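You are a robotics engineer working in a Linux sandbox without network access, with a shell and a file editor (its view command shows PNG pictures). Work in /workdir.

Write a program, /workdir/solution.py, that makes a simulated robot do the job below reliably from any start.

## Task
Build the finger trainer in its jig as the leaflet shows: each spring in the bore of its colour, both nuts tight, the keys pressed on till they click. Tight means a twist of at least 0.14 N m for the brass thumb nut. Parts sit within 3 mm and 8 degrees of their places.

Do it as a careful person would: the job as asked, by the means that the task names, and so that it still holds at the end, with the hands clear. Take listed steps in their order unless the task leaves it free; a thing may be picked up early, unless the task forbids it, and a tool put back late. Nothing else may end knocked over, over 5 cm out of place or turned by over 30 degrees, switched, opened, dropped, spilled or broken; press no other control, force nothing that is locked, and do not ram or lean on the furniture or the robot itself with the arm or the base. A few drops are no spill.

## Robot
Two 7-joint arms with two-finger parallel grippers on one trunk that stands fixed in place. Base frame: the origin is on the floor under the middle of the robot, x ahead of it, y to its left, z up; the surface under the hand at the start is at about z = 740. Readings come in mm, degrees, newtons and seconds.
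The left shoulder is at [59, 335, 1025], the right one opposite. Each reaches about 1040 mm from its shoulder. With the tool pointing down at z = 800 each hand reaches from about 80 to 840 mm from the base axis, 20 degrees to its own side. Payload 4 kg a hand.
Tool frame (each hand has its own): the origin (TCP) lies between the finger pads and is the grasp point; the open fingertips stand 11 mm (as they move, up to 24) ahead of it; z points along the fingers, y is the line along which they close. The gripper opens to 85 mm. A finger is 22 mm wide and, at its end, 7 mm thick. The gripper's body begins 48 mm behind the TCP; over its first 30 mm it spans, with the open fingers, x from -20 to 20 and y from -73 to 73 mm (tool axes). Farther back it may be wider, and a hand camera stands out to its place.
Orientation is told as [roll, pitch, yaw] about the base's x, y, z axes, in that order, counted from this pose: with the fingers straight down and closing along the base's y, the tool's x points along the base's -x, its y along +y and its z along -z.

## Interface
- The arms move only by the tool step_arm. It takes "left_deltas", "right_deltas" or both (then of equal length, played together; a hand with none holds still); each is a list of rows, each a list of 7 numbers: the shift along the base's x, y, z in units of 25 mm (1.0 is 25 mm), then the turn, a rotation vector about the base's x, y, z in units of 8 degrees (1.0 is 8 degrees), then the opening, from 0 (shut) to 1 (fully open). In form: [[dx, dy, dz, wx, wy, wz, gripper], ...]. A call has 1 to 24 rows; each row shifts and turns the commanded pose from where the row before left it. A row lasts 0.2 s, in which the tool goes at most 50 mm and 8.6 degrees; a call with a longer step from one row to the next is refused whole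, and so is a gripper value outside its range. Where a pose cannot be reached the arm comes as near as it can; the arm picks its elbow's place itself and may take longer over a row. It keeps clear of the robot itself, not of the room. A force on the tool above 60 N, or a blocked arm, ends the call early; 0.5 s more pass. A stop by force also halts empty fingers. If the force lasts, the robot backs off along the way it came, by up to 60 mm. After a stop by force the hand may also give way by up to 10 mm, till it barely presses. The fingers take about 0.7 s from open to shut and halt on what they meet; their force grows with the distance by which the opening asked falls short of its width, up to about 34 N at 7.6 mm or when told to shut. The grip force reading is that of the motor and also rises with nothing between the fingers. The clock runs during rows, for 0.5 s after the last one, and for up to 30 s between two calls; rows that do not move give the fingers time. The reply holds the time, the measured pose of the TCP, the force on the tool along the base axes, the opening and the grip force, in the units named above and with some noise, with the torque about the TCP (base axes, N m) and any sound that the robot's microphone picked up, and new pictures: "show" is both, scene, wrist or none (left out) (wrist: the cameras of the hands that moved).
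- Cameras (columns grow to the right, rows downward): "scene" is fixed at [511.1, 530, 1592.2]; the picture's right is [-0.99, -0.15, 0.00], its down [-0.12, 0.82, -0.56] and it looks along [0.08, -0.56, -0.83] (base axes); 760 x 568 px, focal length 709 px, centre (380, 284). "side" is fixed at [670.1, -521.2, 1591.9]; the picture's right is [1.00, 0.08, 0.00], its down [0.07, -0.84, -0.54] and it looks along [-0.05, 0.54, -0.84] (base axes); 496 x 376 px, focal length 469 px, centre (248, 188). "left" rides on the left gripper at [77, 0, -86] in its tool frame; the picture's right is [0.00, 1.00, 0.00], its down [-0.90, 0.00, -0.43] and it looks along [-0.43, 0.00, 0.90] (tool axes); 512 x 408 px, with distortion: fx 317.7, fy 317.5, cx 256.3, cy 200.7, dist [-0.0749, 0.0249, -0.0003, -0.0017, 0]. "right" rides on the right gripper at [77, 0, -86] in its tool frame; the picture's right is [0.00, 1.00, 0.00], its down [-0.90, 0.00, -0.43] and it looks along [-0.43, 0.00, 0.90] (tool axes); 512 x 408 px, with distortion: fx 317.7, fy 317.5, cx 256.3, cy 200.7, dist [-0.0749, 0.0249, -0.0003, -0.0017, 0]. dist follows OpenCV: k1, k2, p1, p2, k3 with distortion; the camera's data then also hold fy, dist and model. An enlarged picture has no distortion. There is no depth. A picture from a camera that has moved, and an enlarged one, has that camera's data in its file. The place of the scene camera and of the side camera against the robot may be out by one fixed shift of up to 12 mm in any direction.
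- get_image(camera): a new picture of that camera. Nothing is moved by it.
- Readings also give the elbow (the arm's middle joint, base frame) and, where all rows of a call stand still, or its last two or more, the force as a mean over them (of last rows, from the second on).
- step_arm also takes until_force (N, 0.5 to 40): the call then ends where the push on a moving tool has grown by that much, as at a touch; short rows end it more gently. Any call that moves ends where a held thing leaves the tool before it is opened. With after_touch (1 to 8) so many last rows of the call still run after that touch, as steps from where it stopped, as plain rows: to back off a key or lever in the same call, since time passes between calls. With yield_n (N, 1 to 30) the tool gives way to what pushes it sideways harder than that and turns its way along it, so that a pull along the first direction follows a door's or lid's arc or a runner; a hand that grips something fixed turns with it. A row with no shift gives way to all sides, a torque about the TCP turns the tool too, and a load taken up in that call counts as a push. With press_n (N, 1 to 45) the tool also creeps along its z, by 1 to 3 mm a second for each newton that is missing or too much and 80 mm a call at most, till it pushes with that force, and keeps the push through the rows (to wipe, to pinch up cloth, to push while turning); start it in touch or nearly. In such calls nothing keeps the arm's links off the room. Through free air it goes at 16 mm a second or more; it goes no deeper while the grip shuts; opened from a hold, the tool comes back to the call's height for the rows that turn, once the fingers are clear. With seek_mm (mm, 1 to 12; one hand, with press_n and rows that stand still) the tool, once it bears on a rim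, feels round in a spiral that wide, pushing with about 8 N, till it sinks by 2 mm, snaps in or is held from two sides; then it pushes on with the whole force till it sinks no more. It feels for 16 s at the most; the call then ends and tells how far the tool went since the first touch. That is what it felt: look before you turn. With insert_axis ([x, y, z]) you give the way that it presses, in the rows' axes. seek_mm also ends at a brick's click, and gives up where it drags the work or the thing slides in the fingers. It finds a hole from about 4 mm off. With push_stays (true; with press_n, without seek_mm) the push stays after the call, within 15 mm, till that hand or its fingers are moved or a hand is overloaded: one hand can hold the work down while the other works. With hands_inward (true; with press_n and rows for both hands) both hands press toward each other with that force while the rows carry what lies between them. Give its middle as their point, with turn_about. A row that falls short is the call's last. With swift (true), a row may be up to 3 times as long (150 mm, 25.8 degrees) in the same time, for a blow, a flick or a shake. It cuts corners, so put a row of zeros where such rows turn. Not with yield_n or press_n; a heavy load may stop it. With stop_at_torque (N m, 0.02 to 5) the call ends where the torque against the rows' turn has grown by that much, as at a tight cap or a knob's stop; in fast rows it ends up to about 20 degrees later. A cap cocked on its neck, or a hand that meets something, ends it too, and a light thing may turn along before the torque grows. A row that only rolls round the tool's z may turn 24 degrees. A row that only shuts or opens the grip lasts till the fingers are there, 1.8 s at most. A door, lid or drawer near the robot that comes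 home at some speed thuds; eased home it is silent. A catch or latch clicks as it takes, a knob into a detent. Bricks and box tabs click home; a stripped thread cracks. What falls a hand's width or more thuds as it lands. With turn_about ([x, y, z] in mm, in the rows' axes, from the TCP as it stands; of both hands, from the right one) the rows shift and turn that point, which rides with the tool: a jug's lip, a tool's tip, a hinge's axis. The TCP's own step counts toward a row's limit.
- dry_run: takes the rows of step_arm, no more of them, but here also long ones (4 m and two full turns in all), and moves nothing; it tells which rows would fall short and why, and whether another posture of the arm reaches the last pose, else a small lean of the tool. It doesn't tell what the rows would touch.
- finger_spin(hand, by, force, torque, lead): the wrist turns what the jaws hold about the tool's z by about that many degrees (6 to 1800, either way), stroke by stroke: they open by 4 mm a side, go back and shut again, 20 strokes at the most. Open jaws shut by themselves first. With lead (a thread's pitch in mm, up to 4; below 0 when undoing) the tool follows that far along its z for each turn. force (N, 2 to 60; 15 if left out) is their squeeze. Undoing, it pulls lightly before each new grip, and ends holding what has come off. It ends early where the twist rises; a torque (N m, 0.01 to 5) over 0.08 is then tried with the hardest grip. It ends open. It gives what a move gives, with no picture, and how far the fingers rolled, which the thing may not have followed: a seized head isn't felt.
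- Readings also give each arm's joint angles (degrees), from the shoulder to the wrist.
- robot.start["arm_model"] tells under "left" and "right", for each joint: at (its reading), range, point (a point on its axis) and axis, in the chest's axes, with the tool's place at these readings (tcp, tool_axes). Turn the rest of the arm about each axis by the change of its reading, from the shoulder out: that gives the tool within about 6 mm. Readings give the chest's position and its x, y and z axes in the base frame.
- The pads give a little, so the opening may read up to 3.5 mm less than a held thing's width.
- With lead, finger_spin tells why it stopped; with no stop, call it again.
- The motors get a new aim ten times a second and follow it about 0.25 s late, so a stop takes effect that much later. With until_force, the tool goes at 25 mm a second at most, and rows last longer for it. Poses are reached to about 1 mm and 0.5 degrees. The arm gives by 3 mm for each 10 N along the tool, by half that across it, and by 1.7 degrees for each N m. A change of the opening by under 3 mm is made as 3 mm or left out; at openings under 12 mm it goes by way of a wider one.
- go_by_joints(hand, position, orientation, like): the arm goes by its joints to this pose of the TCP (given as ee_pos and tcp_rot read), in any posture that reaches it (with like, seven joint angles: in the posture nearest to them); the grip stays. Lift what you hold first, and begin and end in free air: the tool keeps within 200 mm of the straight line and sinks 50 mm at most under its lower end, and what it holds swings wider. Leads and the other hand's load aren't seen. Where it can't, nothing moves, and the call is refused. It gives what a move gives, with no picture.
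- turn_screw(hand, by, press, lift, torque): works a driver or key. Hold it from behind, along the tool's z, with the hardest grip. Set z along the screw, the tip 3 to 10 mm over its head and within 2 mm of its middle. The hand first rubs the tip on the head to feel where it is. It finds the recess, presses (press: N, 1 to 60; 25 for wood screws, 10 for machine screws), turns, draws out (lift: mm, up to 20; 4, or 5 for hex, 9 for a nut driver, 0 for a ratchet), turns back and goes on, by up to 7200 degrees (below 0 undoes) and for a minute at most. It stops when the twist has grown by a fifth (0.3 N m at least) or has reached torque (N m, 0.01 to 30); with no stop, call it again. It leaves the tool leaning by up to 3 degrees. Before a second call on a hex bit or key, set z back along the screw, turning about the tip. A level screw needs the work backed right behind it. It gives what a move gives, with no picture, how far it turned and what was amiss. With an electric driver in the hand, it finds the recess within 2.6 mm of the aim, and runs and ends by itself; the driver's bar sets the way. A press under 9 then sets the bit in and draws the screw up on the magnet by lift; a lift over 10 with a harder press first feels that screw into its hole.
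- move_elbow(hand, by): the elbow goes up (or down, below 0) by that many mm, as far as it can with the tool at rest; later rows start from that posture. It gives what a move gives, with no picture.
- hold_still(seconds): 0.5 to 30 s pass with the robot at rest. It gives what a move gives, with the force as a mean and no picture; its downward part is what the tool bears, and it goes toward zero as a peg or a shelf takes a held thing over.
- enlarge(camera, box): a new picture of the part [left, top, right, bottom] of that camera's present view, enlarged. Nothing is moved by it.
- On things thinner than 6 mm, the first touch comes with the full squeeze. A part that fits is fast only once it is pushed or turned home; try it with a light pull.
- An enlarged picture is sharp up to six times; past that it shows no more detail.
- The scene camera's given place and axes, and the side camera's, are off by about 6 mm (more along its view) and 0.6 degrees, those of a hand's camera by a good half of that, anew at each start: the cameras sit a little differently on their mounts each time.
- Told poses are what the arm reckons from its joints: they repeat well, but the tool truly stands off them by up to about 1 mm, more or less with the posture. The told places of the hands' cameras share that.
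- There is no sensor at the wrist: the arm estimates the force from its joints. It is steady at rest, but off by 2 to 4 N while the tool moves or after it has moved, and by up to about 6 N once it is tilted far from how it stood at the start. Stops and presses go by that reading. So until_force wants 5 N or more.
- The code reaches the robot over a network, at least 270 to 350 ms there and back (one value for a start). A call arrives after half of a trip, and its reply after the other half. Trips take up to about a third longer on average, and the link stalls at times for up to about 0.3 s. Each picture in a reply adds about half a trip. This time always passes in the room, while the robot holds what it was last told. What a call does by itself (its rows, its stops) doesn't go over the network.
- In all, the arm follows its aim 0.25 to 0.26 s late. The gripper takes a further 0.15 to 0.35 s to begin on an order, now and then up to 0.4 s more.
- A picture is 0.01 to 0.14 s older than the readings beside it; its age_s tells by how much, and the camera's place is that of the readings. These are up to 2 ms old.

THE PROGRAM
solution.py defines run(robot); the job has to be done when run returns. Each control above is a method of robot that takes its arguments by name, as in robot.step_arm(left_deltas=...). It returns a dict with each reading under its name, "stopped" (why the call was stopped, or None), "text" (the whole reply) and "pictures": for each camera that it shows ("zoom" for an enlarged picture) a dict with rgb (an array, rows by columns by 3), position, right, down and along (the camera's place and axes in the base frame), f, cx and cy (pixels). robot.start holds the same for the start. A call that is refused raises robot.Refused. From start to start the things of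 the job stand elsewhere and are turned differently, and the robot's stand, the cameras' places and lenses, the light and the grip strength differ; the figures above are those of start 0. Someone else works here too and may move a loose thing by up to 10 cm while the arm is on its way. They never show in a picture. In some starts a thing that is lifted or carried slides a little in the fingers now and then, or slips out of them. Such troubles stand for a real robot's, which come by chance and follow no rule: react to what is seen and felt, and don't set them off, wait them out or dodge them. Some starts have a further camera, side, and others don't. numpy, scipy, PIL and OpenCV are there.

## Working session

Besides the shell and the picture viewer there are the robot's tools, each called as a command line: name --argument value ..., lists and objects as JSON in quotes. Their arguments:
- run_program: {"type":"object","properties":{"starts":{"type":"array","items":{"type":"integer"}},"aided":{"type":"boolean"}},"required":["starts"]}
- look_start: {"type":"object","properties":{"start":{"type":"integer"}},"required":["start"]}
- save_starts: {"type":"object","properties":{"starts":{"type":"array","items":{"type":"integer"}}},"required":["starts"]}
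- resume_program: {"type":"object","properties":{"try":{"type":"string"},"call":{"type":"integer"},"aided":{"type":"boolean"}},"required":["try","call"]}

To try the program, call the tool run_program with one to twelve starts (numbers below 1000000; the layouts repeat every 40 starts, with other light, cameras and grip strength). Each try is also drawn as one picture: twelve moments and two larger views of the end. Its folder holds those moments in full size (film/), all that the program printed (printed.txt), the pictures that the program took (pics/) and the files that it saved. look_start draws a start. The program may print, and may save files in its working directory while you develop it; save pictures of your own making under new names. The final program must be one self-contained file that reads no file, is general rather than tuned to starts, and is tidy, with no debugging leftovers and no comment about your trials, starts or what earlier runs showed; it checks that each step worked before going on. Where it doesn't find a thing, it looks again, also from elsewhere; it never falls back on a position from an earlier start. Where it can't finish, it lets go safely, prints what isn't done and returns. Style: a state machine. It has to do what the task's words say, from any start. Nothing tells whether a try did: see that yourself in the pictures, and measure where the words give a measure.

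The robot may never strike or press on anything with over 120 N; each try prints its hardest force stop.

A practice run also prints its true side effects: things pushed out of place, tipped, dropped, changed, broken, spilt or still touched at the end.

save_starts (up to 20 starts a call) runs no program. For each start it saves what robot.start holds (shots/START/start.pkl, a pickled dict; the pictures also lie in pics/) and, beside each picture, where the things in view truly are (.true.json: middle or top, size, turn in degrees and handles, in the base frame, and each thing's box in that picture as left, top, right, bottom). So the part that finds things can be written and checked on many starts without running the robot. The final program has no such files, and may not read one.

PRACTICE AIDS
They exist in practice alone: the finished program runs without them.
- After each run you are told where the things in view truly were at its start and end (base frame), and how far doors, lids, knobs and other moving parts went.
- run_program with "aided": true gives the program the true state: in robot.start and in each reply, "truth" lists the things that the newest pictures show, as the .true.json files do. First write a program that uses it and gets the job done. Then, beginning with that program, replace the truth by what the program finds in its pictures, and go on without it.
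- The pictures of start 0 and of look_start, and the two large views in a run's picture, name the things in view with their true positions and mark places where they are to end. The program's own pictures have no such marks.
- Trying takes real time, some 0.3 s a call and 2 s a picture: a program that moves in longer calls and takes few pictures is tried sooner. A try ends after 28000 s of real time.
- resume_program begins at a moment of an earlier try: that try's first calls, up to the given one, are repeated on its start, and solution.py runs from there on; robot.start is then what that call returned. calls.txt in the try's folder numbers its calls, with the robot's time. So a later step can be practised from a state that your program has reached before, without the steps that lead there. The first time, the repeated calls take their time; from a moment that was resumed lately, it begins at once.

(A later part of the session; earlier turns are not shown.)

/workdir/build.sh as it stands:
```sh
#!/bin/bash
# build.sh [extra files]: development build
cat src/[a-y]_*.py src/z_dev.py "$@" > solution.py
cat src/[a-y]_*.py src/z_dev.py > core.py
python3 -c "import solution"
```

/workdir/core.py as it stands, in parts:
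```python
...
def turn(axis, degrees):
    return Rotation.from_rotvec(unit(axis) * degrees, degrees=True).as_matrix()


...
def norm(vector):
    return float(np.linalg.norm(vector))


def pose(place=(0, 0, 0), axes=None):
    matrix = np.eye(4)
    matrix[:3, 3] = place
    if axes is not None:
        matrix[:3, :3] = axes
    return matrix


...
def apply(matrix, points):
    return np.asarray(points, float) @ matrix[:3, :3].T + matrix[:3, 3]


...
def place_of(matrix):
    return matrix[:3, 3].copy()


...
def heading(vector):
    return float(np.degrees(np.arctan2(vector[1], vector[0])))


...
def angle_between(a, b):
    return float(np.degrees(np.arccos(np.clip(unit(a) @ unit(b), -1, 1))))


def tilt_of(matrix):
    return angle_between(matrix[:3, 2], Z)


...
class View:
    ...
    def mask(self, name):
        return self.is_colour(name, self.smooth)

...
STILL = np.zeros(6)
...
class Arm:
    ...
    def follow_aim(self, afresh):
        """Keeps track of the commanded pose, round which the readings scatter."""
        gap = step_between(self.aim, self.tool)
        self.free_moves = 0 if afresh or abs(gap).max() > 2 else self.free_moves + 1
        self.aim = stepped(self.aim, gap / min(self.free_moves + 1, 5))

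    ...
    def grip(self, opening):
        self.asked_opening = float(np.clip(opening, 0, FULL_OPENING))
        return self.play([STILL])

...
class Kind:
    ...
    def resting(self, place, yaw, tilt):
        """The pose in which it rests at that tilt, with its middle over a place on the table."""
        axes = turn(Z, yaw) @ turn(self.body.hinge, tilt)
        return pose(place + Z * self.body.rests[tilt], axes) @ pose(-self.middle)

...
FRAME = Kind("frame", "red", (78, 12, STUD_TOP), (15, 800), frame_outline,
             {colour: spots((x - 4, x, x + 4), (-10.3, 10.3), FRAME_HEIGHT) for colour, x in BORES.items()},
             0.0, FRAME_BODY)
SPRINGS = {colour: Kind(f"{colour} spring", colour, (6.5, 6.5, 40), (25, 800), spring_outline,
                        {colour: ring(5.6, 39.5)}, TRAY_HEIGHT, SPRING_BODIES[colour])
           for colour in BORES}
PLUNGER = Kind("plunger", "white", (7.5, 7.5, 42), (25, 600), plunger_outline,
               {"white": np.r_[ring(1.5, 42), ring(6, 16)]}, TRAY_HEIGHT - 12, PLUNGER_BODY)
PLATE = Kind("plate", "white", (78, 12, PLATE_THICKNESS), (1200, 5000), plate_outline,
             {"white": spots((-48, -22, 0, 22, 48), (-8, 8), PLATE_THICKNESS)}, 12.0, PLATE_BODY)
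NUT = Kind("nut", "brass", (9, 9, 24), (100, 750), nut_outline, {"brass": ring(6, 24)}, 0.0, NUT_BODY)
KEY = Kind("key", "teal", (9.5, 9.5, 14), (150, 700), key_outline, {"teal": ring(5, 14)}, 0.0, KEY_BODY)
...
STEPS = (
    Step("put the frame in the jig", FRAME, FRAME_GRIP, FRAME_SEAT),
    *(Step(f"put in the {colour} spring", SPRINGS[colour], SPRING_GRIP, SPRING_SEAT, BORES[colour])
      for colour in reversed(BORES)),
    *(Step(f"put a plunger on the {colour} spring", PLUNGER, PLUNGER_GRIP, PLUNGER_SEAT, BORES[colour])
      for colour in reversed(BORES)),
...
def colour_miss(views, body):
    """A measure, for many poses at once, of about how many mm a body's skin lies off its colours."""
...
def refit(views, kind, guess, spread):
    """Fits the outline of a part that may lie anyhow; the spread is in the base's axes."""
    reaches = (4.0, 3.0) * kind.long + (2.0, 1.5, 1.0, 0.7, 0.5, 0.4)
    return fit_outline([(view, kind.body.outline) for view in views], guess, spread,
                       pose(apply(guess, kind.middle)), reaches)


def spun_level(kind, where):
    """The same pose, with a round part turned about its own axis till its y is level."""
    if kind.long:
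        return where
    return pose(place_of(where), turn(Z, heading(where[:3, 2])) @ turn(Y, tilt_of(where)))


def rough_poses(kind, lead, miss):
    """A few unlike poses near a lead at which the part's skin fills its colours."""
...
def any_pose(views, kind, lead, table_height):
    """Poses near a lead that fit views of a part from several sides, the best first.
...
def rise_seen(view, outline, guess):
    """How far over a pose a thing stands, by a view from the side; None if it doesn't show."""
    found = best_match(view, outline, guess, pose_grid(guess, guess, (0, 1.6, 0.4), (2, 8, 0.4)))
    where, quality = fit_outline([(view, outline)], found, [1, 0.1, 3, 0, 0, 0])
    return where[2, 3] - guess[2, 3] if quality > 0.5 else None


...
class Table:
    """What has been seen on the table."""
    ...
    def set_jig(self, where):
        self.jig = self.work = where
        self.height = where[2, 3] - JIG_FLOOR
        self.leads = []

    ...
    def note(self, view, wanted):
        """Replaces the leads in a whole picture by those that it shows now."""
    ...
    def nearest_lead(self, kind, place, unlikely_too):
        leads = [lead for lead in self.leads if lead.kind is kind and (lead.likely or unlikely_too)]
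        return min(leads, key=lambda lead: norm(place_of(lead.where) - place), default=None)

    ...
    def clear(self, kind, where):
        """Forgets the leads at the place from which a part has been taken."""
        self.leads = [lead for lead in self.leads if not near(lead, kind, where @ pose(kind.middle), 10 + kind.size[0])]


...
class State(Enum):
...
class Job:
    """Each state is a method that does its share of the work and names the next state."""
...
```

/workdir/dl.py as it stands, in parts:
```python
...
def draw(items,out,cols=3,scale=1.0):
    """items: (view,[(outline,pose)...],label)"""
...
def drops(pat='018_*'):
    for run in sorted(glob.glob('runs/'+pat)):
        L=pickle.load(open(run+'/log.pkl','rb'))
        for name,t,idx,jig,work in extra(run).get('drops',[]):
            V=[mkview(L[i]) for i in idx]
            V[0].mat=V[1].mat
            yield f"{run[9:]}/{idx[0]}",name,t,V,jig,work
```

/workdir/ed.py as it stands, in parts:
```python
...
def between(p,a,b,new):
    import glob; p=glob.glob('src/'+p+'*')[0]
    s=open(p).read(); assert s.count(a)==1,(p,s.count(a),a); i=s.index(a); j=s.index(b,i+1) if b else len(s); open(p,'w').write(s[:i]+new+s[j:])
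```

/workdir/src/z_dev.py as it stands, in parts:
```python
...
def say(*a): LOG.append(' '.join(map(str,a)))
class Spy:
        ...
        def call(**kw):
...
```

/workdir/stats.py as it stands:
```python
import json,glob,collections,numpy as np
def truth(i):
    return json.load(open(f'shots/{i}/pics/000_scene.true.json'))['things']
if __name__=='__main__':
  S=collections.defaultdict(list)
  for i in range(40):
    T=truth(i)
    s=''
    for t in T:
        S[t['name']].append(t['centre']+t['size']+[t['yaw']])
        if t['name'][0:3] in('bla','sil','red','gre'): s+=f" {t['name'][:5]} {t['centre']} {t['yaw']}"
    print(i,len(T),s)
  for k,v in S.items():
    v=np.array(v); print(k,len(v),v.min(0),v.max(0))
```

```bash
cd /workdir && sed -n 331,800p src/g_job.py
```

```text
        self.hover(shifted(plan.grasp, Z * HOVER))
        view = arm.look_at(kind.box(plan.part), 7)
        if plan.rest is None:
            part = identify(view, kind, [plan.part], 4)
        else:
            part, quality = refit([view], kind, plan.part, [1.5, 1.5, 0.3, 0, 0, 2])
            part = part if quality > 0.5 else plan.part
        if part is None:
            return self.grasp_failed()
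        plan.part = part
        arm.go(shifted(plan.grasp, Z * (HOVER - 6)), plan.grasp, speed=25, until_force=8)
        if norm(arm.miss(plan.grasp)) < 2.5:
            arm.grip(grip.squeeze)
        if not self.holding:
            arm.grip(grip.opening)
            arm.shift(Z * HOVER)
            return self.grasp_failed()
        hold = inverse(arm.tool) @ part
        plan.hold = shifted(hold, -Y * apply(hold, plan.waist)[1])
        self.table.clear(kind, part)
        arm.shift(Z * HOVER)
        if not self.holding:
            return State.LOST
        self.target = self.on_frame(self.step.x, 0)
        return State.SET_DOWN if plan.flip is None else State.AIM

    def set_down(self):
        """Puts the part on a free place in easy reach, to take it anew."""
        place = self.planner.free_place(self.plan)
        if place is None:
            place = self.plan.part
            self.failed_grasps.append(self.plan.grasp)
        if not self.put_at(place):
            return State.LOST
        self.hunch = apply(place, self.step.kind.middle) * [1, 1, 0] + Z * self.table.height
        self.table.false_leads.clear()
        self.table.leads.append(Lead(self.step.kind, pose(self.hunch), True))
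        return State.FIND

    def aim(self):
        """Carries the part to beside its seat, and measures both from there."""
        standoff = self.standoff(State.AIM)
        self.arm.travel(standoff, standoff[2, 3], show="wrist")
        if not self.holding:
            return State.LOST
        target = self.find_base() if self.measure_hold() else None
        if target is None:
            return self.try_anew()
        self.target = target
        return State.INSERT

    def insert(self):
        """Lowers the part onto its seat, feeling for the way in if it catches."""
        arm, kind, seat = self.arm, self.step.kind, self.step.seat
        self.rig.clicked = False
        arm.go(self.tool_at(seat.entry + (25 if kind.long else 15)))
        if self.holding:
            arm.settle(self.tool_at(seat.entry + 3))
        if not self.holding:
            return State.LOST
        slack = min(2.5, 0.7 * (seat.entry - seat.height))
        if kind is NUT:
            arm.shift(-Z * (self.held_height() - seat.height + 2), speed=12)
        else:
            arm.shift(-Z * (self.held_height() - seat.height + 2), speed=15, until_force=7)
        if self.holding and self.held_height() > seat.height + slack:
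            if kind is PLATE or self.held_height() > seat.entry - 2.5:
                arm.play([STILL] * 2, press_n=6, seek_mm=3, insert_axis=[0, 0, -1])
            if self.holding and seat.height + slack < self.held_height() < seat.entry - 2.5:
                arm.shift(-Z * (self.held_height() - seat.height + 2), speed=15, until_force=10)
            if self.holding and norm(arm.miss(self.tool_at(0))[:2]) > 1.5:
                arm.go(self.tool_at(self.held_height()), speed=10)
        if not self.holding:
            return State.RELEASE
        if self.held_height() > max(seat.height + slack, (seat.entry + seat.height) / 2):
            arm.shift(Z * (seat.entry + 12 - self.held_height()), speed=30)
            return self.try_anew()
        return State.PRESS if kind is KEY else State.RELEASE

    def press(self):
        """Presses the key on while it is still in the fingers."""
        self.press_home(PINCHED_PRESS)
        return State.RELEASE

    def release(self):
        """Opens the fingers and draws back to where the seat shows."""
        arm, standoff = self.arm, self.standoffs()[0]
        arm.grip(self.step.grip.width + 10)
        clear = arm.drawn_in(shifted(arm.aim, Z * min(standoff[2, 3] - arm.aim[2, 3], 45)), FULL_REACH)
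        arm.go(clear, standoff, speed=90, rest=1)
        return State.CHECK

    def check(self):
        """Sees whether the part is on its seat."""
        step, seat = self.step, self.step.seat
        heights = (seat.height, KEY_HEIGHT) if step.kind is KEY else (seat.height,)
        view = self.arm.look_at(step.kind.box(self.target @ pose(Z * seat.height)), 7)
        for height in heights[::-1]:
            guess = self.target @ pose(Z * height)
            where, quality = locate(view, seat.fitted, guess, 2, 1.0 * step.kind.long)
            if quality > 0.68 and marks_shown(view, step.kind, where) > 0.3:
                if step.kind is FRAME:
                    self.table.work = where
                return State.MEASURE if step.kind is KEY else State.NEXT_STEP
        if self.visits[State.CHECK] % 3 == 0 or (step.kind is not PLATE and self.find_base() is not None):
            return State.LOST
        self.arm.go(shifted(self.standoff(State.CHECK), Z * 20), rest=1)
        return State.CHECK

    def lost(self):
        """The part has left the fingers: looks first at the place under the hand."""
        self.hunch = apply(self.arm.tool, Z * fingertip_reach(0)) * [1, 1, 0] + Z * self.table.height
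        self.arm.grip(self.plan.grip.width + 10)
        self.table.doubt(self.step.kind)
        self.begin_search(0)
        self.look_over(self.hunch)
        return State.FIND

    def tighten(self):
        """Spins the nut down with the wrist till the twist is reached."""
        self.use_arm_for(self.on_frame(self.step.x, 0)[1, 3], 0)
        nut = self.find_from_above(self.on_frame(self.step.x, (NUT_HEIGHT + NUT_SEAT.height) / 2))
        if nut is None:
            return State.TIGHTEN
        arm = self.arm
        stopped = self.come_down_on(nut, 14, NUT_GRIP.width + 10)
        for _ in range(5):
            stopped = stopped or arm.spin(1440, THREAD_PITCH, 15, NUT_TORQUE)
        tight = "rose to the torque" in (stopped or "")
        if tight:
            arm.spin(30, THREAD_PITCH, 30, PROOF_TORQUE)
        arm.shift(Z * 30)
        return State.MEASURE if tight else State.TIGHTEN

    def push(self):
        """Presses a key that isn't home from above, with the shut fingers."""
        key = self.find_from_above(self.on_frame(self.step.x, KEY_SEAT.height))
        if key is not None:
            self.rig.clicked = False
            self.come_down_on(key, KEY.size[2] + 1, 0)
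            self.press_home(HARDEST_PRESS)
            self.arm.shift(Z * 30)
        return State.MEASURE

    def measure(self):
        """Sees from the side whether the nut or the key is right down, against the plate."""
        arm, step = self.arm, self.step
        height, slack = (KEY_HEIGHT, 2.5) if step.kind is KEY else (NUT_HEIGHT, 2.2)
        lean = 40 - 5 * self.visits[State.MEASURE]
        eye = place_of(self.on_frame(0, POST_TOP)) + turn(Y, -lean) @ Z * 260 + Y * 15 * arm.side
        self.travel(arm.over(eye, turn(Y, 15 - lean) @ attitude(90 * arm.side, WORK_PITCH)))
        frame, quality = locate(arm.look_at(corners(self.table.work, *TRAINER, 20), 2), built_outline,
                                self.table.work, 3, 1.5)
        guess = frame @ pose([step.x, 0, height])
        rise = rise_seen(arm.look_at(step.kind.box(guess), 12), step.seat.fitted, guess)
        if quality < 0.5 or rise is None or rise < -4:
            return State.MEASURE
        if rise < slack:
            return State.NEXT_STEP
        return State.PUSH if step.kind is KEY else State.TIGHTEN

    def give_up(self):
        """Sets down what is held, and tells what is left."""
        print(f"Stopped: {self.trouble}. Not done:", "; ".join(step.text for step in self.to_do))
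        if self.plan is not None and self.holding:
            self.put_at(self.plan.part)
        return State.FINISH

    def finish(self):
        self.park()
        if not self.to_do:
            print("The finger trainer is built.")
        return State.DONE


def run(robot):
    Job(robot).run()
```

```bash
cd /workdir && cat t21.py t5.py x_drop.py dl.py ed.py; cat t17.py; cat sf.py tr.py
```

```text
import dl,sys,time,core,pickle,glob
from core import *
class Fake:
    def __init__(s,i): s.start=pickle.load(open(f'shots/{i}/start.pkl','rb'))
rig=Rig(Fake(0))
S={st.kind.name:st for st in STEPS if not st.tighten}; items=[]
for tag,name,t,V,jig,work in dl.drops():
    if name.split()[-1] not in sys.argv[1].split(','): continue
    st=S[name]; kind=st.kind; tb=Table(); tb.set_jig(jig); tb.work=work; tb.upset.add(kind)
    if tag.split('/')[0] in('start9','start11'): tb.built=[(s.kind,work@pose([s.x,0,s.seat.height])) for s in STEPS[:5 if '9' in tag.split('/')[0] else 10]]
    tb.note(V[0],{kind}); c=np.array(t['centre'],float); lead=tb.nearest_lead(kind,c,True)
    if lead is None or norm((place_of(lead.where)-c)[:2])>40: L=pose([*c[:2],740],turn(Z,t['yaw'])); lk='NO LEAD'
    else: L=lead.where; lk='' if lead.likely else 'unlikely'
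    R=any_pose(V[1:],kind,L,tb.height)
    if not R: print(tag,name,lk,'NO POSE'); continue
    T=R[0]; arm=rig.left if c[1]>0 else rig.right; t0=time.time()
    pl=Planner(tb,V[:1],st,T); plan=pl.best_grip(rig.arms,arm,[]) if tilt_of(T)<.5 else None
    plan=plan or pl.best_rescue(rig.arms,arm,[])
    s=f"{tag} {name[-7:]} {lk} {c} tilt {tilt_of(T):.0f}/{t['tilt']} "
    if plan is None: print(s,'NO PLAN',f"{time.time()-t0:.1f}s"); items.append((V[1],[],tag+' none')); continue
    s+=f"{plan.arm.name[0]} {attitude_angles(plan.grasp[:3,:3]).round()} w{plan.grip.width} o{plan.grip.opening-plan.grip.width:.0f} rest {plan.rest} crowd {pl.crowding(plan.grasp,plan.grip.opening):.1f} {time.time()-t0:.1f}s"
    if plan.rest is not None:
        t0=time.time(); plan.arm.aim=plan.grasp; P=pl.free_place(plan)
        s+=' no place' if P is None else f" -> {apply(P,kind.middle).round()} {attitude_angles((P@inverse(plan.hold))[:3,:3]).round()} {time.time()-t0:.1f}s"
    print(s)
    o=plan.grip.opening; tip=fingertip_reach(o)
    def fingers(eye,o=o,tip=tip): return [line(a,b,10) for sd in(1,-1) for y in(o/2,o/2+7) for a,b in (((-11,sd*y,tip),(11,sd*y,tip)),((11,sd*y,tip),(11,sd*y,tip-15)),((-11,sd*y,tip),(-11,sd*y,tip-15)))]
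    items.append((V[1],[(fingers,plan.grasp)],f'{tag} {plan.rest}'))
dl.draw(items,'view/a.png',int(sys.argv[2]),float(sys.argv[3]))
from core import *
import stats,pickle,time,collections,sys
class Fake:
    def __init__(s,i): s.start=pickle.load(open(f'shots/{i}/start.pkl','rb'))
def fakeview(arm,place,things):
    tool=arm.over([place[0],place[1]+25*arm.side,740+OVERVIEW_HEIGHT]); cam=tool@CAMERA_MOUNT
    p=dict(arm.lens); p.update(position=cam[:3,3],right=cam[:3,0],down=cam[:3,1],along=cam[:3,2],rgb=np.full((408,512,3),(120,150,180),np.uint8))
    v=View(p,CAMERA_MOUNT,30); im=p['rgb'].copy()
    for pts in things:
        if norm(pts.mean(0)[:2]-np.array(place[:2]))<260: im[v.covered_by(pts)]=(30,150,150)
    p['rgb']=im; v=View(p,CAMERA_MOUNT,30); v.mat=np.log(np.array([124,154,184.])); return v
def shape(t):
    T=pose([*t['centre'][:2],t['foot_top_z'][0]],turn(Z,t['yaw'])); a,b,h=t['size']
    return corners(T,a/2,b/2,h) if a>50 else apply(T,np.r_[ring(a/2,0),ring(a/2,h)])
if __name__=='__main__':
  C=collections.Counter(); t0=time.time()
  for i in range(40):
    rig=Rig(Fake(i)); T=stats.truth(i); tb=Table(); tb.set_jig(pose([700,0,750],turn(Z,-90))); arm=rig.left; s=''
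    left=list(T)
    for st in STEPS:
        if st.tighten: continue
        c=[t for t in left if st.kind.name in t['name']]
        if not c: continue
        t=min(c,key=lambda t:norm(np.array(t['centre'][:2])-[700,0])); P=pose([*t['centre'][:2],t['foot_top_z'][0]],turn(Z,t['yaw']*st.kind.long))
        if P[1,3]*arm.side<-20: arm=rig.left if P[1,3]>0 else rig.right
        v=fakeview(arm,place_of(P),[shape(x) for x in left]+[corners(tb.jig,*JIG_BASE,-10)]); left.remove(t)
        pl=Planner(tb,v,st,P); plan=pl.best_grip(rig.arms,arm,[])
        if plan is None: s+=f" NONE:{st.kind.name}{t['centre'][:2]}"; continue
        arm=plan.arm; a=attitude_angles(plan.grasp[:3,:3]).round(); cr=pl.crowding(plan.grasp,pl.gaps_here)
        C[st.kind.name[-6:],arm.name[0],a[1]]+=1
        if plan.flip is None or cr>3 or st.kind is PLATE or arm.stretch(plan.grasp)>718: s+=f" {st.kind.name[-6:]}{t['centre'][:2]} {arm.name[0]}{a} {'STAGE' if plan.flip is None else ''} x{plan.waist[0]:.0f} c{cr:.0f} s{arm.stretch(plan.grasp):.0f};"
    print(i,s)
  print(sorted((k[0],k[1],int(k[2]),n) for k,n in C.items()),time.time()-t0)
def tweak(job,state):
    spy=job.rig.robot; seed=int(abs(spy.start['left_ee_pos'][0]*10+spy.start['right_ee_pos'][1]*10)); rng=np.random.default_rng(seed)
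    keep=[0,5,10][seed%3]; spy.extra['drops']=[]; aim=Job.aim; say('KEEP',keep); spy.notes.append(f'keep{keep}')
    def aim2(job):
        k=len(STEPS)-len(job.to_do)
        if k<keep: return aim(job)
        arm=job.arm; so=job.standoff(State.AIM); kind=job.step.kind
        arm.go(arm.drawn_in(shifted(arm.aim,Z*(so[2,3]-arm.aim[2,3]))))
        spy.get_image(camera='scene'); before=[t['centre'] for t in spy.truth if kind.name in t['name']]
        steps=arm.steps_to([so],170)+[STILL]*4; cut=int(min(rng.uniform(.2,1.3),1)*(len(steps)-4))
        rows=[[*map(float,s/[25,25,25,8,8,8]),(arm.asked_opening if i<cut-1 else job.step.grip.opening)/85] for i,s in enumerate(steps)]
        for i in range(0,len(rows),24): job.rig.call('step_arm',**{f'{arm.name}_deltas':rows[i:i+24]})
        arm.asked_opening=job.step.grip.opening; arm.follow_aim(True)
        job.look_over(place_of(arm.tool),330); spy.get_image(camera='scene')
        c=[t for t in spy.truth if kind.name in t['name'] and all(norm(np.subtract(t['centre'],b))>3 for b in before)]
        say('DROP',kind.name,cut,len(steps)-4,c)
        if c:
            P=np.array(c[0]['centre'],float); job.use_arm_for(P[1],20); arm=job.arm; idx=[]; R=kind.size[0]+8 if kind.long else 32
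            job.look_over(P); idx.append(len(spy.log)-1); arm.look_at(P,R); idx.append(len(spy.log)-1)
            for lean in (turn(Y,-25),turn(X,-25*arm.side)):
                job.travel(arm.over(P+lean@Z*270,turn(turn_vector(lean),15)@attitude(90*arm.side,WORK_PITCH))); arm.look_at(P,R); idx.append(len(spy.log)-1)
            spy.extra['drops'].append((kind.name,c[0],idx,job.table.jig,job.table.work)); spy.notes.append(f"{kind.name[-5:]}{c[0]['centre']}t{c[0]['tilt']}")
            job.table.false_leads.append(Lead(kind,pose(P),True)); job.table.leads=[l for l in job.table.leads if not near(l,kind,pose(P),25)]
        else: spy.notes.append(f'{kind.name[-5:]}?')
        return State.NEXT_STEP
    Job.aim=aim2
    Job.tighten=lambda job: State.NEXT_STEP
import pickle,glob,cv2,numpy as np
def load(run):
    L=pickle.load(open(run+'/log.pkl','rb'))
    for p in L:
        if p['rgb'].ndim!=3: p['rgb']=cv2.imdecode(p['rgb'],1)
    return L
def extra(run): return pickle.load(open(run+'/extra.pkl','rb'))
def draw(items,out,cols=3,scale=1.0):
    """items: (view,[(outline,pose)...],label)"""
    from core import edges_in_view,apply
    ims=[]
    for it in items:
        v=it[0]
        im=cv2.resize(v.rgb[:,:,::-1],None,fx=scale,fy=scale,interpolation=cv2.INTER_CUBIC if scale>=1 else cv2.INTER_AREA)
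        for k,(o,T) in enumerate(it[1]):
            e=edges_in_view(v,o,T)
            for u in v.project(apply(T,e[:,0])): cv2.circle(im,tuple(int(round(((a+.5)*scale-.5)*16)) for a in u),14,[(255,0,255),(0,255,0),(0,255,255)][k%3],-1,cv2.LINE_AA,4)
        c=np.zeros((int(412*scale)+1,int(512*scale)+1,3),np.uint8); im=im[:c.shape[0],:c.shape[1]]; c[:im.shape[0],:im.shape[1]]=im
        if len(it)>2: cv2.putText(c,str(it[2]),(3,16),0,0.5,(0,0,255),1,cv2.LINE_AA)
        ims.append(c)
    while len(ims)%cols: ims.append(np.zeros_like(ims[0]))
    cv2.imwrite(out,np.vstack([np.hstack(ims[i:i+cols]) for i in range(0,len(ims),cols)]))
def mkview(p):
    from core import View,CAMERA_MOUNT
    if p['rgb'].ndim!=3: p=dict(p,rgb=cv2.imdecode(p['rgb'],1))
    return View(p,p['mount'],p['opening'],p['mat'],p.get('told',CAMERA_MOUNT))
def drops(pat='018_*'):
    for run in sorted(glob.glob('runs/'+pat)):
        L=pickle.load(open(run+'/log.pkl','rb'))
        for name,t,idx,jig,work in extra(run).get('drops',[]):
            V=[mkview(L[i]) for i in idx]
            V[0].mat=V[1].mat
            yield f"{run[9:]}/{idx[0]}",name,t,V,jig,work
def sub(p,a,b):
    p='src/'+p if not p.startswith('src/') else p
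    import glob; p=glob.glob(p+'*')[0]
    s=open(p).read(); assert s.count(a)==1,(p,s.count(a),a); open(p,'w').write(s.replace(a,b))
def between(p,a,b,new):
    import glob; p=glob.glob('src/'+p+'*')[0]
    s=open(p).read(); assert s.count(a)==1,(p,s.count(a),a); i=s.index(a); j=s.index(b,i+1) if b else len(s); open(p,'w').write(s[:i]+new+s[j:])
import dl,sys,time,core
from core import *
K={k.name:k for k in (FRAME,PLATE,PLUNGER,NUT,KEY,*SPRINGS.values())}
items=[]; Q=[]; f0=core.fit_outline
def f(*a,**k):
    r=f0(*a,**k); Q.append(round(r[1],2)); return r
core.fit_outline=f
for tag,name,t,V,jig,work in dl.drops():
    if name.split()[-1] not in sys.argv[1].split(','): continue
    kind=K[name]; tb=Table(); tb.set_jig(jig); tb.note(V[0],{kind}); c=np.array(t['centre'],float); lead=tb.nearest_lead(kind,c,True)
    if lead is None or norm((place_of(lead.where)-c)[:2])>40: print(tag,name,'NO LEAD',t['tilt']); L=pose([*c[:2],740],turn(Z,t['yaw'])); lk=''
    else: L=lead.where; lk='' if lead.likely else 'unlikely'
    t0=time.time(); Q.clear(); R=any_pose(V[1:],kind,L,tb.height); T,q=R[0]; Q[:]=[round(m,2) for w,m in R if angle_between(w[:3,2],T[:3,2])>20][:2]
    print(tag,name,lk,f"lead off {norm((place_of(L)-c)[:2]):.0f} err",(apply(T,kind.middle)-c).round(1),f"tilt {angle_between(T[:3,2],Z):.0f}/{t['tilt']} q{q:.2f}",sorted(Q)[::-1][:4],f"{time.time()-t0:.1f}s")
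    items.append((V[int(sys.argv[4]) if len(sys.argv)>4 else 2],[(kind.body.outline,T)],f'{tag} {q:.2f}'))
dl.draw(items,'view/a.png',int(sys.argv[2]),float(sys.argv[3]))
import sys,glob,core,dl,numpy as np
from core import *
run=glob.glob('runs/'+sys.argv[1]+'*')[0]; L=dl.load(run); E=dl.extra(run)
sel=eval(sys.argv[2]) if len(sys.argv)>2 else None
items=[]
for k,(i,o,T,q) in enumerate(E['fits']):
    if sel is not None and k not in sel: continue
    if i is None or o=='<lambda>': continue
    p=L[i]; v=dl.mkview(p)
    items.append((v,[({k.name:k for k in (FRAME,PLATE,PLUNGER,NUT,KEY,*SPRINGS.values())}[o[5:]].body.outline if o[:5]=='body:' else getattr(core,o),T)],f'{k}/{i} {o} {q:.2f}'))
dl.draw(items,'view/a.png',int(sys.argv[3]) if len(sys.argv)>3 else 4,float(sys.argv[4]) if len(sys.argv)>4 else .75)
import sys,glob,re
f=glob.glob('runs/'+sys.argv[1]+'*')[0]+'/trace.txt'; a,b=int(sys.argv[2]),int(sys.argv[3]); n=0
brief=len(sys.argv)>4
for l in open(f):
    m=re.match(r'\s+#(\d+)',l) or re.search(r'\] call (\d+)',l)
    if m: n=int(m.group(1))
    if a<=n<=b:
        if brief and (l.startswith('  #') and not any(k in l for k in ('stopped','heard','until','seek','spin'))): continue
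        l=l.rstrip().replace('stopped in row','stop r').replace('the force on the tool changed by as much as was asked','FORCE').replace("{'until_force': ",'{uf ').replace(' lean [ 0. -0.]','').replace(' lean [-0. -0.]','').replace(' lean [-0.  0.]','').replace(' lean [0. 0.]','').replace('_outline','').replace('.0,',',').replace('.0]',']')
        print(re.sub(r' +',' ',l)[:int(sys.argv[5]) if len(sys.argv)>5 else 260])
```

```bash
cd /workdir && ./build.sh && cat > t22.py <<'E'
import dl,sys,time,core
from core import *
K={k.name:k for k in (FRAME,PLATE,PLUNGER,NUT,KEY,*SPRINGS.values())}
items=[]
for tag,name,t,V,jig,work in dl.drops():
    if name.split()[-1] not in sys.argv[1].split(','): continue
    kind=K[name]; tb=Table(); tb.set_jig(jig); tb.upset.add(kind)
    if tag.split('/')[0] in('start9','start11'): tb.built=[(s.kind,work@pose([s.x,0,s.seat.height])) for s in STEPS[:5 if '9' in tag.split('/')[0] else 10]]
    tb.note(V[0],{kind}); c=np.array(t['centre'],float); lead=tb.nearest_lead(kind,c,True)
    if lead is None or norm((place_of(lead.where)-c)[:2])>40: print(tag,name,'NO LEAD',t['tilt']); L=pose([*c[:2],740],turn(Z,t['yaw'])); lk=''
    else: L=lead.where; lk='' if lead.likely else 'unlikely'
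    t0=time.time(); R=any_pose(V[1:],kind,L,tb.height)
    if not R: print(tag,name,'NO POSE',c,t['tilt'],f"lead off {norm((place_of(L)-c)[:2]):.0f}"); items.append((V[1],[],tag+' none')); continue
    T=R[0]
    print(tag,name,lk,f"lead off {norm((place_of(L)-c)[:2]):.0f} err",(apply(T,kind.middle)-c).round(1),f"tilt {angle_between(T[:3,2],Z):.0f}/{t['tilt']}",f"{time.time()-t0:.1f}s")
    items.append((V[1],[(kind.body.outline,T)],f'{tag}'))
dl.draw(items,'view/a.png',int(sys.argv[2]),float(sys.argv[3]))
E
python3 t22.py plunger 4 0.7
```

```text
start10/66 plunger  lead off 1 err [-0.2  0.8  0.8] tilt 97/97 2.7s
start10/76 plunger  lead off 14 err [-0.7  0.8  0.9] tilt 97/97 2.6s
start10/87 plunger  lead off 2 err [-0.7  0.6  1.3] tilt 97/97 2.6s
start10/97 plunger  lead off 3 err [0.  0.4 0.1] tilt 97/97 2.6s
start18/66 plunger  lead off 3 err [-0.5  0.8  0.2] tilt 97/97 2.5s
start18/76 plunger  lead off 1 err [-0.5  0.1  0.7] tilt 97/97 2.5s
start18/87 plunger  lead off 2 err [0.4 0.7 0.6] tilt 97/97 2.5s
start18/97 plunger NO POSE [748. -20. 751.] 69 lead off 2
start9/53 plunger  lead off 3 err [0.7 0.4 0.6] tilt 97/97 2.6s
start9/63 plunger  lead off 3 err [0.8 0.2 0.8] tilt 97/97 2.7s
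start9/75 plunger NO POSE [587.   6. 746.] 97 lead off 13
start9/85 plunger  lead off 3 err [0.6 0.6 1.4] tilt 97/97 2.7s
```

View /workdir/view/a.png

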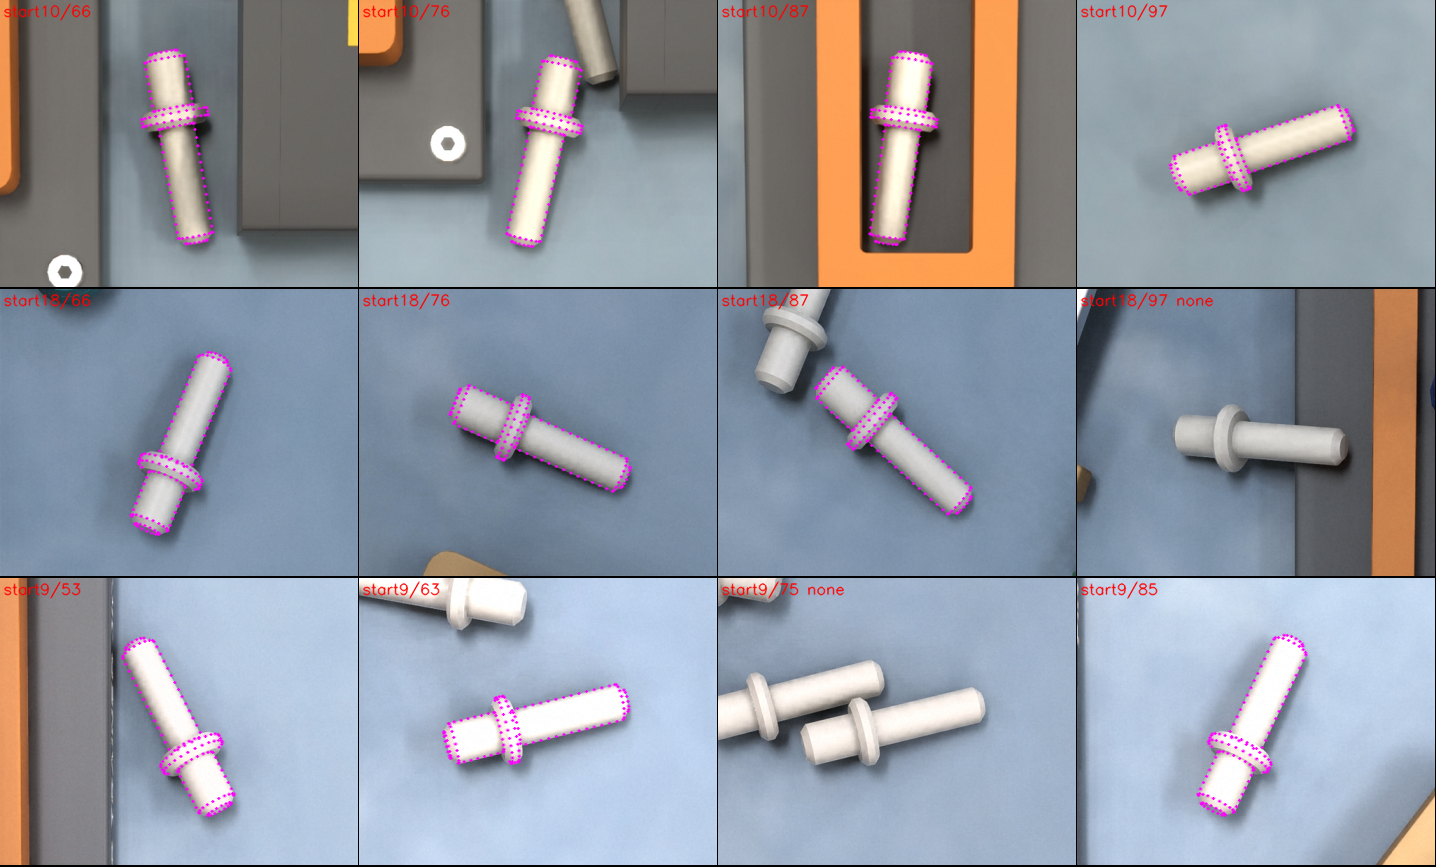

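```bash
cd /workdir && cat > t23.py <<'E'
import dl,sys,time,core
from core import *
K={k.name:k for k in (FRAME,PLATE,PLUNGER,NUT,KEY,*SPRINGS.values())}
items=[]
for tag,name,t,V,jig,work in dl.drops():
    if tag not in sys.argv[1].split(','): continue
    kind=K[name]; tb=Table(); tb.set_jig(jig); tb.upset.add(kind)
    tb.note(V[0],{kind}); c=np.array(t['centre'],float); lead=tb.nearest_lead(kind,c,True); L=lead.where
    miss=colour_miss(V[1:],kind.body)
    for r in rough_poses(kind,L,miss):
        w,q=refit(V[1:],kind,r,[2,2,2,6,6,6]); w2,q2=refit(V[1:],kind,w,[2,2,2,6,6,6])
        print(tag,(apply(r,kind.middle)-c).round(1),round(tilt_of(r)),round(heading(r[:3,2])),'miss %.2f'%miss(r[None])[0],'->',(apply(w,kind.middle)-c).round(1),round(tilt_of(w)),'q %.2f %.2f'%(q,q2),'miss %.2f'%miss(w[None])[0])
    for v in V[1:]:
        v2=v; m=v.mask(kind.colour); v.rgb=v.rgb.copy(); v.rgb[m]=(v.rgb[m]*[.6,1,.6]).astype(np.uint8); items.append((v,[]))
dl.draw(items,'view/a.png',3,.7)
E
python3 t23.py start18/97,start9/75
```

```text
start18/97 [0.8 0.6 1. ] 65 173 miss 0.30 -> [ 0.8  0.7 -1.1] 64 q 0.49 0.55 miss 0.38
start18/97 [10.3 -1.6 -7.3] 154 -25 miss 0.51 -> [10.5 -1.4 -9. ] 154 q 0.39 0.44 miss 0.52
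start18/97 [3.7 0.1 0.1] 43 166 miss 0.48 -> [ 4.   0.5 -1.3] 43 q 0.38 0.39 miss 0.53
start18/97 [3.6 0.9 5.3] 39 164 miss 0.52 -> [4.1 0.8 3.8] 40 q 0.40 0.37 miss 0.52
start18/97 [6.1 0.4 2.8] 16 136 miss 0.56 -> [5.9 0.9 3.2] 16 q 0.40 0.39 miss 0.57
start18/97 [ 7.9 -1.7 -8.1] 170 -68 miss 0.58 -> [ 7.9 -1.6 -9.4] 171 q 0.37 0.37 miss 0.58
start18/97 [ 3.8 -0.7 -2.9] 170 -120 miss 0.68 -> [ 3.6 -1.1 -4.5] 170 q 0.36 0.37 miss 0.68
start18/97 [ 1.5  0.1 -0.4] 117 -9 miss 0.69 -> [ 1.2  0.7 -0.1] 118 q 0.40 0.38 miss 0.72
start9/75 [ 22.7 -12.3   4.6] 75 -66 miss 0.21 -> [ 22.1 -10.7   6. ] 81 q 0.30 0.26 miss 0.28
start9/75 [15.8 -1.   5.5] 88 -2 miss 0.29 -> [15.5 -0.4  6.8] 88 q 0.32 0.34 miss 0.28
start9/75 [14.1 -3.1 -2.2] 152 -46 miss 0.32 -> [14.4 -3.  -3.5] 151 q 0.30 0.32 miss 0.33
start9/75 [10.3 -1.2  7.7] 21 127 miss 0.42 -> [10.2 -1.   7.9] 21 q 0.33 0.33 miss 0.40
start9/75 [ 9.6 -1.6  5.4] 100 -178 miss 0.29 -> [ 9.9 -1.6  4.2] 100 q 0.27 0.28 miss 0.32
start9/75 [ 2.2 -2.7  0.9] 95 -174 miss 0.31 -> [ 1.4 -1.6  1.3] 94 q 0.38 0.46 miss 0.31
start9/75 [14.5 -0.3  8.7] 68 1 miss 0.29 -> [14.5  0.   8.5] 68 q 0.31 0.32 miss 0.29
start9/75 [19.  -3.1  0.3] 135 -20 miss 0.34 -> [19.4 -3.1 -0.3] 135 q 0.30 0.30 miss 0.34
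```

View /workdir/view/a.png

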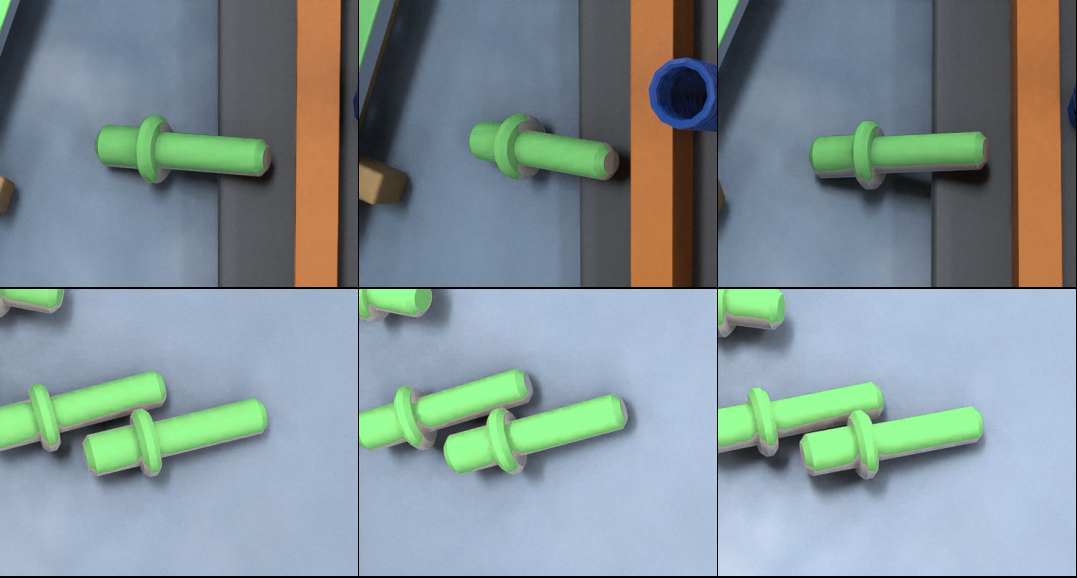

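```bash
cd /workdir && python3 - <<'E'
from ed import *
between('e_','def any_pose(','def rise_seen(','''def fits_near(views, kind, rough, table_height):
    """Two fits from a rough pose, with their qualities: a free one, and a likelier one that rests on the level."""
    where, quality = refit(views, kind, rough, [2, 2, 2, 6, 6, 6])
    where = spun_level(kind, where)
    yaw = heading(where[:3, :3] @ kind.body.hinge) - heading(kind.body.hinge)
    tilt = min(kind.body.rests,
               key=lambda tilt: angle_between(turn(Z, yaw) @ turn(kind.body.hinge, tilt) @ Z, where[:3, 2]))
    ground, rise = apply(where, kind.middle) - Z * kind.body.rests[tilt], 2.0
    if ground[2] < table_height + 3:
        ground[2], rise = table_height, 0.3
    at_rest, quality_at_rest = refit(views, kind, kind.resting(ground, yaw, tilt), [2, 2, rise, 0, 0, 6])
    return [(where, quality), (at_rest, quality_at_rest + 0.08)]


def any_pose(views, kind, lead, table_height):
    """Poses near a lead that fit views of a part from several sides, the best first."""
    miss, fits = colour_miss(views, kind.body), []
    starts = rough_poses(kind, lead, miss)
    for _ in range(3):
        for start in starts:
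            fits += [(quality - miss(where[None])[0] / 5, where)
                     for where, quality in fits_near(views, kind, start, table_height)]
        fits.sort(key=lambda fit: -fit[0])
        if fits[0][0] > 0.75:
            break
        starts = [fits[0][1] @ pose((X if kind.long else Z) * slide) for slide in (-2.5, 0, 2.5)]
    return [where for merit, where in fits if merit > 0.5]


''')
E
./build.sh; python3 t22.py plunger,spring,nut,key,frame,plate 8 0.45
```

```text
start10/16 frame  lead off 15 err [-0.8  0.4  0.5] tilt 90/90 1.5s
start10/26 blue spring  lead off 2 err [-0.8  0.1 -0.2] tilt 90/90 1.4s
start10/36 green spring  lead off 3 err [ 1.  -0.3 -0.5] tilt 90/90 2.1s
start10/46 red spring  lead off 2 err [-0.5  0.5 -0. ] tilt 90/90 1.4s
start10/56 yellow spring  lead off 2 err [-0.9 -0.1 -0.8] tilt 90/90 1.4s
start10/66 plunger  lead off 1 err [-0.2  0.8  0.8] tilt 97/97 3.5s
start10/76 plunger  lead off 14 err [-0.7  0.8  0.9] tilt 97/97 2.7s
start10/87 plunger  lead off 2 err [-0.7  0.6  1.3] tilt 97/97 2.8s
start10/97 plunger  lead off 3 err [0.  0.4 0.1] tilt 97/97 2.7s
start10/108 plate NO LEAD 46
start10/108 plate  lead off 0 err [ 1.6 -0.5 -0.6] tilt 45/46 1.6s
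start10/124 nut  lead off 2 err [ 1.  -0.6 -0.2] tilt 90/90 2.8s
start11/81 nut  lead off 1 err [ 0.3 -0.2  1. ] tilt 0/0 1.3s
start11/94 nut  lead off 1 err [-0.  -0.7  1. ] tilt 90/90 2.8s
start11/104 key  lead off 1 err [ 0.2 -0.6  0.7] tilt 180/180 2.9s
start11/114 key  lead off 2 err [-0.4 -0.7  1.5] tilt 90/90 2.9s
start11/124 key  lead off 1 err [-0.5 -0.7  1.2] tilt 180/180 2.1s
start11/134 key  lead off 1 err [ 0.2 -0.6  1.1] tilt 90/90 2.1s
start13/15 frame  lead off 4 err [ 0.1  0.8 -0.2] tilt 73/73 2.7s
start13/25 blue spring  lead off 3 err [-0.2  0.1 -0.9] tilt 92/90 2.3s
start18/16 frame  lead off 19 err [ 0.1  0.5 -0. ] tilt 90/90 1.2s
start18/26 blue spring  lead off 3 err [0.4 0.6 0.2] tilt 0/0 2.3s
start18/36 green spring  lead off 2 err [-0.2  1.1 -0.8] tilt 90/90 1.6s
start18/46 red spring  lead off 1 err [-0.1  0.3 -0.1] tilt 0/0 2.2s
start18/56 yellow spring  lead off 1 err [-0.3  0.3 -0.8] tilt 90/90 1.5s
start18/66 plunger  lead off 3 err [-0.5  0.8  0.2] tilt 97/97 2.7s
start18/76 plunger  lead off 1 err [-0.5  0.1  0.7] tilt 97/97 2.7s
start18/87 plunger  lead off 2 err [0.4 0.7 0.6] tilt 97/97 2.8s
start18/97 plunger  lead off 2 err [ 0.   0.7 -0.2] tilt 69/69 3.3s
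start18/107 plate  lead off 4 err [0.  0.2 0. ] tilt 12/14 0.9s
start18/119 nut  lead off 2 err [0.3 0.5 0.6] tilt 0/0 2.2s
start18/129 nut  lead off 1 err [0.  0.7 0.4] tilt 90/90 3.0s
start18/139 key  lead off 0 err [0.5 0.5 0.3] tilt 0/0 2.1s
start18/149 key  lead off 1 err [0.2 0.7 0.7] tilt 0/0 2.1s
start18/159 key  lead off 2 err [0.7 1.  0.6] tilt 84/90 3.0s
start18/201 key  lead off 2 err [0.3 0.1 0.8] tilt 90/90 2.2s
start9/53 plunger  lead off 3 err [0.7 0.4 0.6] tilt 97/97 2.7s
start9/63 plunger  lead off 3 err [0.8 0.2 0.8] tilt 97/97 2.8s
start9/75 plunger  lead off 13 err [0.9 0.4 1.2] tilt 97/97 3.3s
start9/85 plunger  lead off 3 err [0.6 0.6 1.4] tilt 97/97 3.8s
start9/99 plate  lead off 1 err [ 1.2 -0.1  0.8] tilt 10/9 0.7s
start9/109 nut  lead off 0 err [ 1.2 -0.2  1.3] tilt 90/90 2.9s
start9/122 nut  lead off 2 err [ 1.3 -0.4  1.2] tilt 0/0 2.2s
start9/132 key  lead off 1 err [0.3 0.2 1. ] tilt 180/180 2.2s
start9/142 key  lead off 1 err [0.3 0.6 0.7] tilt 90/90 3.0s
start9/152 key  lead off 1 err [0.9 0.4 1.6] tilt 86/90 3.0s
start9/162 key  lead off 1 err [ 0.7 -0.1  1.6] tilt 0/0 2.2s
```

```bash
cd /workdir && sed -i 's/pl=Planner(tb,v,st,P)/pl=Planner(tb,[v],st,P)/; s/cr=pl.crowding(plan.grasp,pl.gaps_here)/cr=pl.crowding(plan.grasp,plan.grip.opening)/' t5.py && sed -i 's/v=View(p,CAMERA_MOUNT,30); v.mat=/v=View(p,CAMERA_MOUNT,30); v.mat=/' t5.py && python3 t5.py 2>&1 | cut -c1-420
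```

```text
0  plate[797.0, -35.0] r[-79. -18.  15.]  x0 c0 s703;
1  plate[861.0, -123.0] r[-95. -18.  18.]  x0 c0 s708;
2  plate[849.0, -107.0] r[122. -18. -18.]  x0 c0 s705;
3  plate[773.0, -55.0] r[-99. -28.   0.]  x0 c0 s701;
4  plate[811.0, -159.0] r[121. -28.  -5.]  x0 c0 s715;
5  plate[826.0, -163.0] r[-73. -18.  18.]  x0 c0 s707;
6  plate[797.0, -126.0] r[-107.  -28.    0.]  x0 c0 s694;
7  plate[792.0, -164.0] r[-106.  -18.    0.]  x0 c0 s711;
8  plate[803.0, -109.0] r[-107.  -28.    0.]  x0 c0 s703;
9  plate[819.0, -23.0] r[-105.  -28.    9.]  x0 c0 s697;
10  plate[835.0, -63.0] r[-100.  -18.   15.]  x0 c0 s704;
11  plate[798.0, -125.0] r[-92. -18.   9.]  x0 c0 s696;
12  plate[832.0, -148.0] r[-71. -18.  21.]  x0 c0 s702;
13  plate[812.0, -116.0] r[-86. -18.  12.]  x0 c0 s705;
14  plate[812.0, -139.0] r[-61. -18.  21.]  x0 c0 s706;
15  plate[800.0, -84.0] r[-88. -18.  12.]  x0 c0 s696;
16  plate[792.0, -187.0] r[-79. -18.   9.]  x0 c0 s705;
17  plate[791.0, -119.0] r[-94. -18.   5.]  x0 c0 s708;
18  plate[793.0, -65.0] r[-111.  -28.    0.]  x0 c0 s689;
19  plate[828.0, -158.0] r[-96. -18.  12.]  x0 c0 s700;
20  plate[809.0, -29.0] r[-71. -18.  18.]  x0 c0 s712;
21  plate[810.0, -159.0] r[-91. -18.   9.]  x0 c0 s705;
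22  plate[816.0, -48.0] r[-114.  -28.    0.]  x0 c0 s711;
23  plate[795.0, -116.0] r[-87. -18.   9.]  x0 c0 s702;
24  plate[813.0, -132.0] r[-103.  -28.    5.]  x0 c0 s697;
25  plate[803.0, -155.0] r[-82. -18.  12.]  x0 c0 s697;
26  plate[808.0, -159.0] r[-104.  -18.    5.]  x0 c0 s702;
27  plate[802.0, -171.0] r[-76. -18.  12.]  x0 c0 s707;
28  plate[837.0, -99.0] r[-111.  -28.    5.]  x0 c0 s706;
29  plate[816.0, -85.0] r[-93. -18.  12.]  x0 c0 s705;
30  plate[778.0, -144.0] r[-94. -28.   0.]  x0 c1 s708;
31  plate[800.0, -66.0] r[-110.  -28.    0.]  x0 c0 s700;
32  plate[807.0, -121.0] r[-67. -18.  18.]  x0 c0 s704;
33  plate[831.0, -39.0] r[-93. -18.  18.]  x0 c0 s699;
34  plate[800.0, -173.0] r[-95. -18.   5.]  x0 c0 s709;
35  plate[821.0, -50.0] r[-70. -18.  21.]  x0 c0 s708;
36  plate[800.0, -55.0] r[-106.  -28.    0.]  x0 c0 s711;
37  plate[811.0, -90.0] r[-97. -18.   9.]  x0 c0 s709;
38  plate[807.0, -97.0] r[-91. -18.   9.]  x0 c0 s711;
39  plate[803.0, -132.0] r[-104.  -28.    0.]  x0 c0 s708;
[('frame', 'l', -30, 2), ('frame', 'l', -22, 38), ('key', 'r', -30, 2), ('key', 'r', -18, 158), ('lunger', 'l', -18, 160), ('nut', 'r', -24, 40), ('nut', 'r', -18, 40), ('plate', 'r', -28, 13), ('plate', 'r', -18, 27), ('spring', 'l', -18, 160)] 23.643329620361328
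```

```bash
cd /workdir && cat > x_chaos.py <<'E'
def tweak(job,state):
    spy=job.rig.robot; seed=int(abs(spy.start['left_ee_pos'][0]*10+spy.start['right_ee_pos'][1]*10)); rng=np.random.default_rng(seed+SALT)
    play=Arm.play; seen=set(); luck=rng.random((20,3))
    def play2(arm,steps,loaded=False,**o):
        k=len(STEPS)-len(job.to_do)
        if spy.tag.startswith('aim') and k in CHAOS and k not in seen and len(steps)>3 and not globals().get('BLOB'):
            seen.add(k)
            if luck[k,0]<P:
                n=len(steps); cut=int(luck[k,1]*(min(n,5) if luck[k,2]<.6 else n)); end=min(cut+4,24,n+3)
                rows=[[*map(float,s/[25,25,25,8,8,8]),(arm.asked_opening if i<min(cut,20) else job.plan.grip.width+14)/85] for i,s in enumerate((list(steps[:cut+2])+[STILL]*4)[:end])]
                job.rig.call('step_arm',**{f'{arm.name}_deltas':rows}); arm.follow_aim(True); play(arm,[STILL]); say('CHAOS',k,cut,n); spy.notes.append(f'[drop{k}]')
                return 'the held thing left the tool'
        return play(arm,steps,loaded,**o)
    Arm.play=play2
    nx=Job.next_step
    def nx2(job):
        r=nx(job); k=len(STEPS)-len(job.to_do)
        if k>LAST: job.to_do.clear(); return State.FINISH
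        return r
    Job.next_step=nx2
E
echo "CHAOS=range(0,9); P=0.45; LAST=8; SALT=0" > x_par.py; ./build.sh x_chaos.py x_par.py
```

```text
(no output)
```

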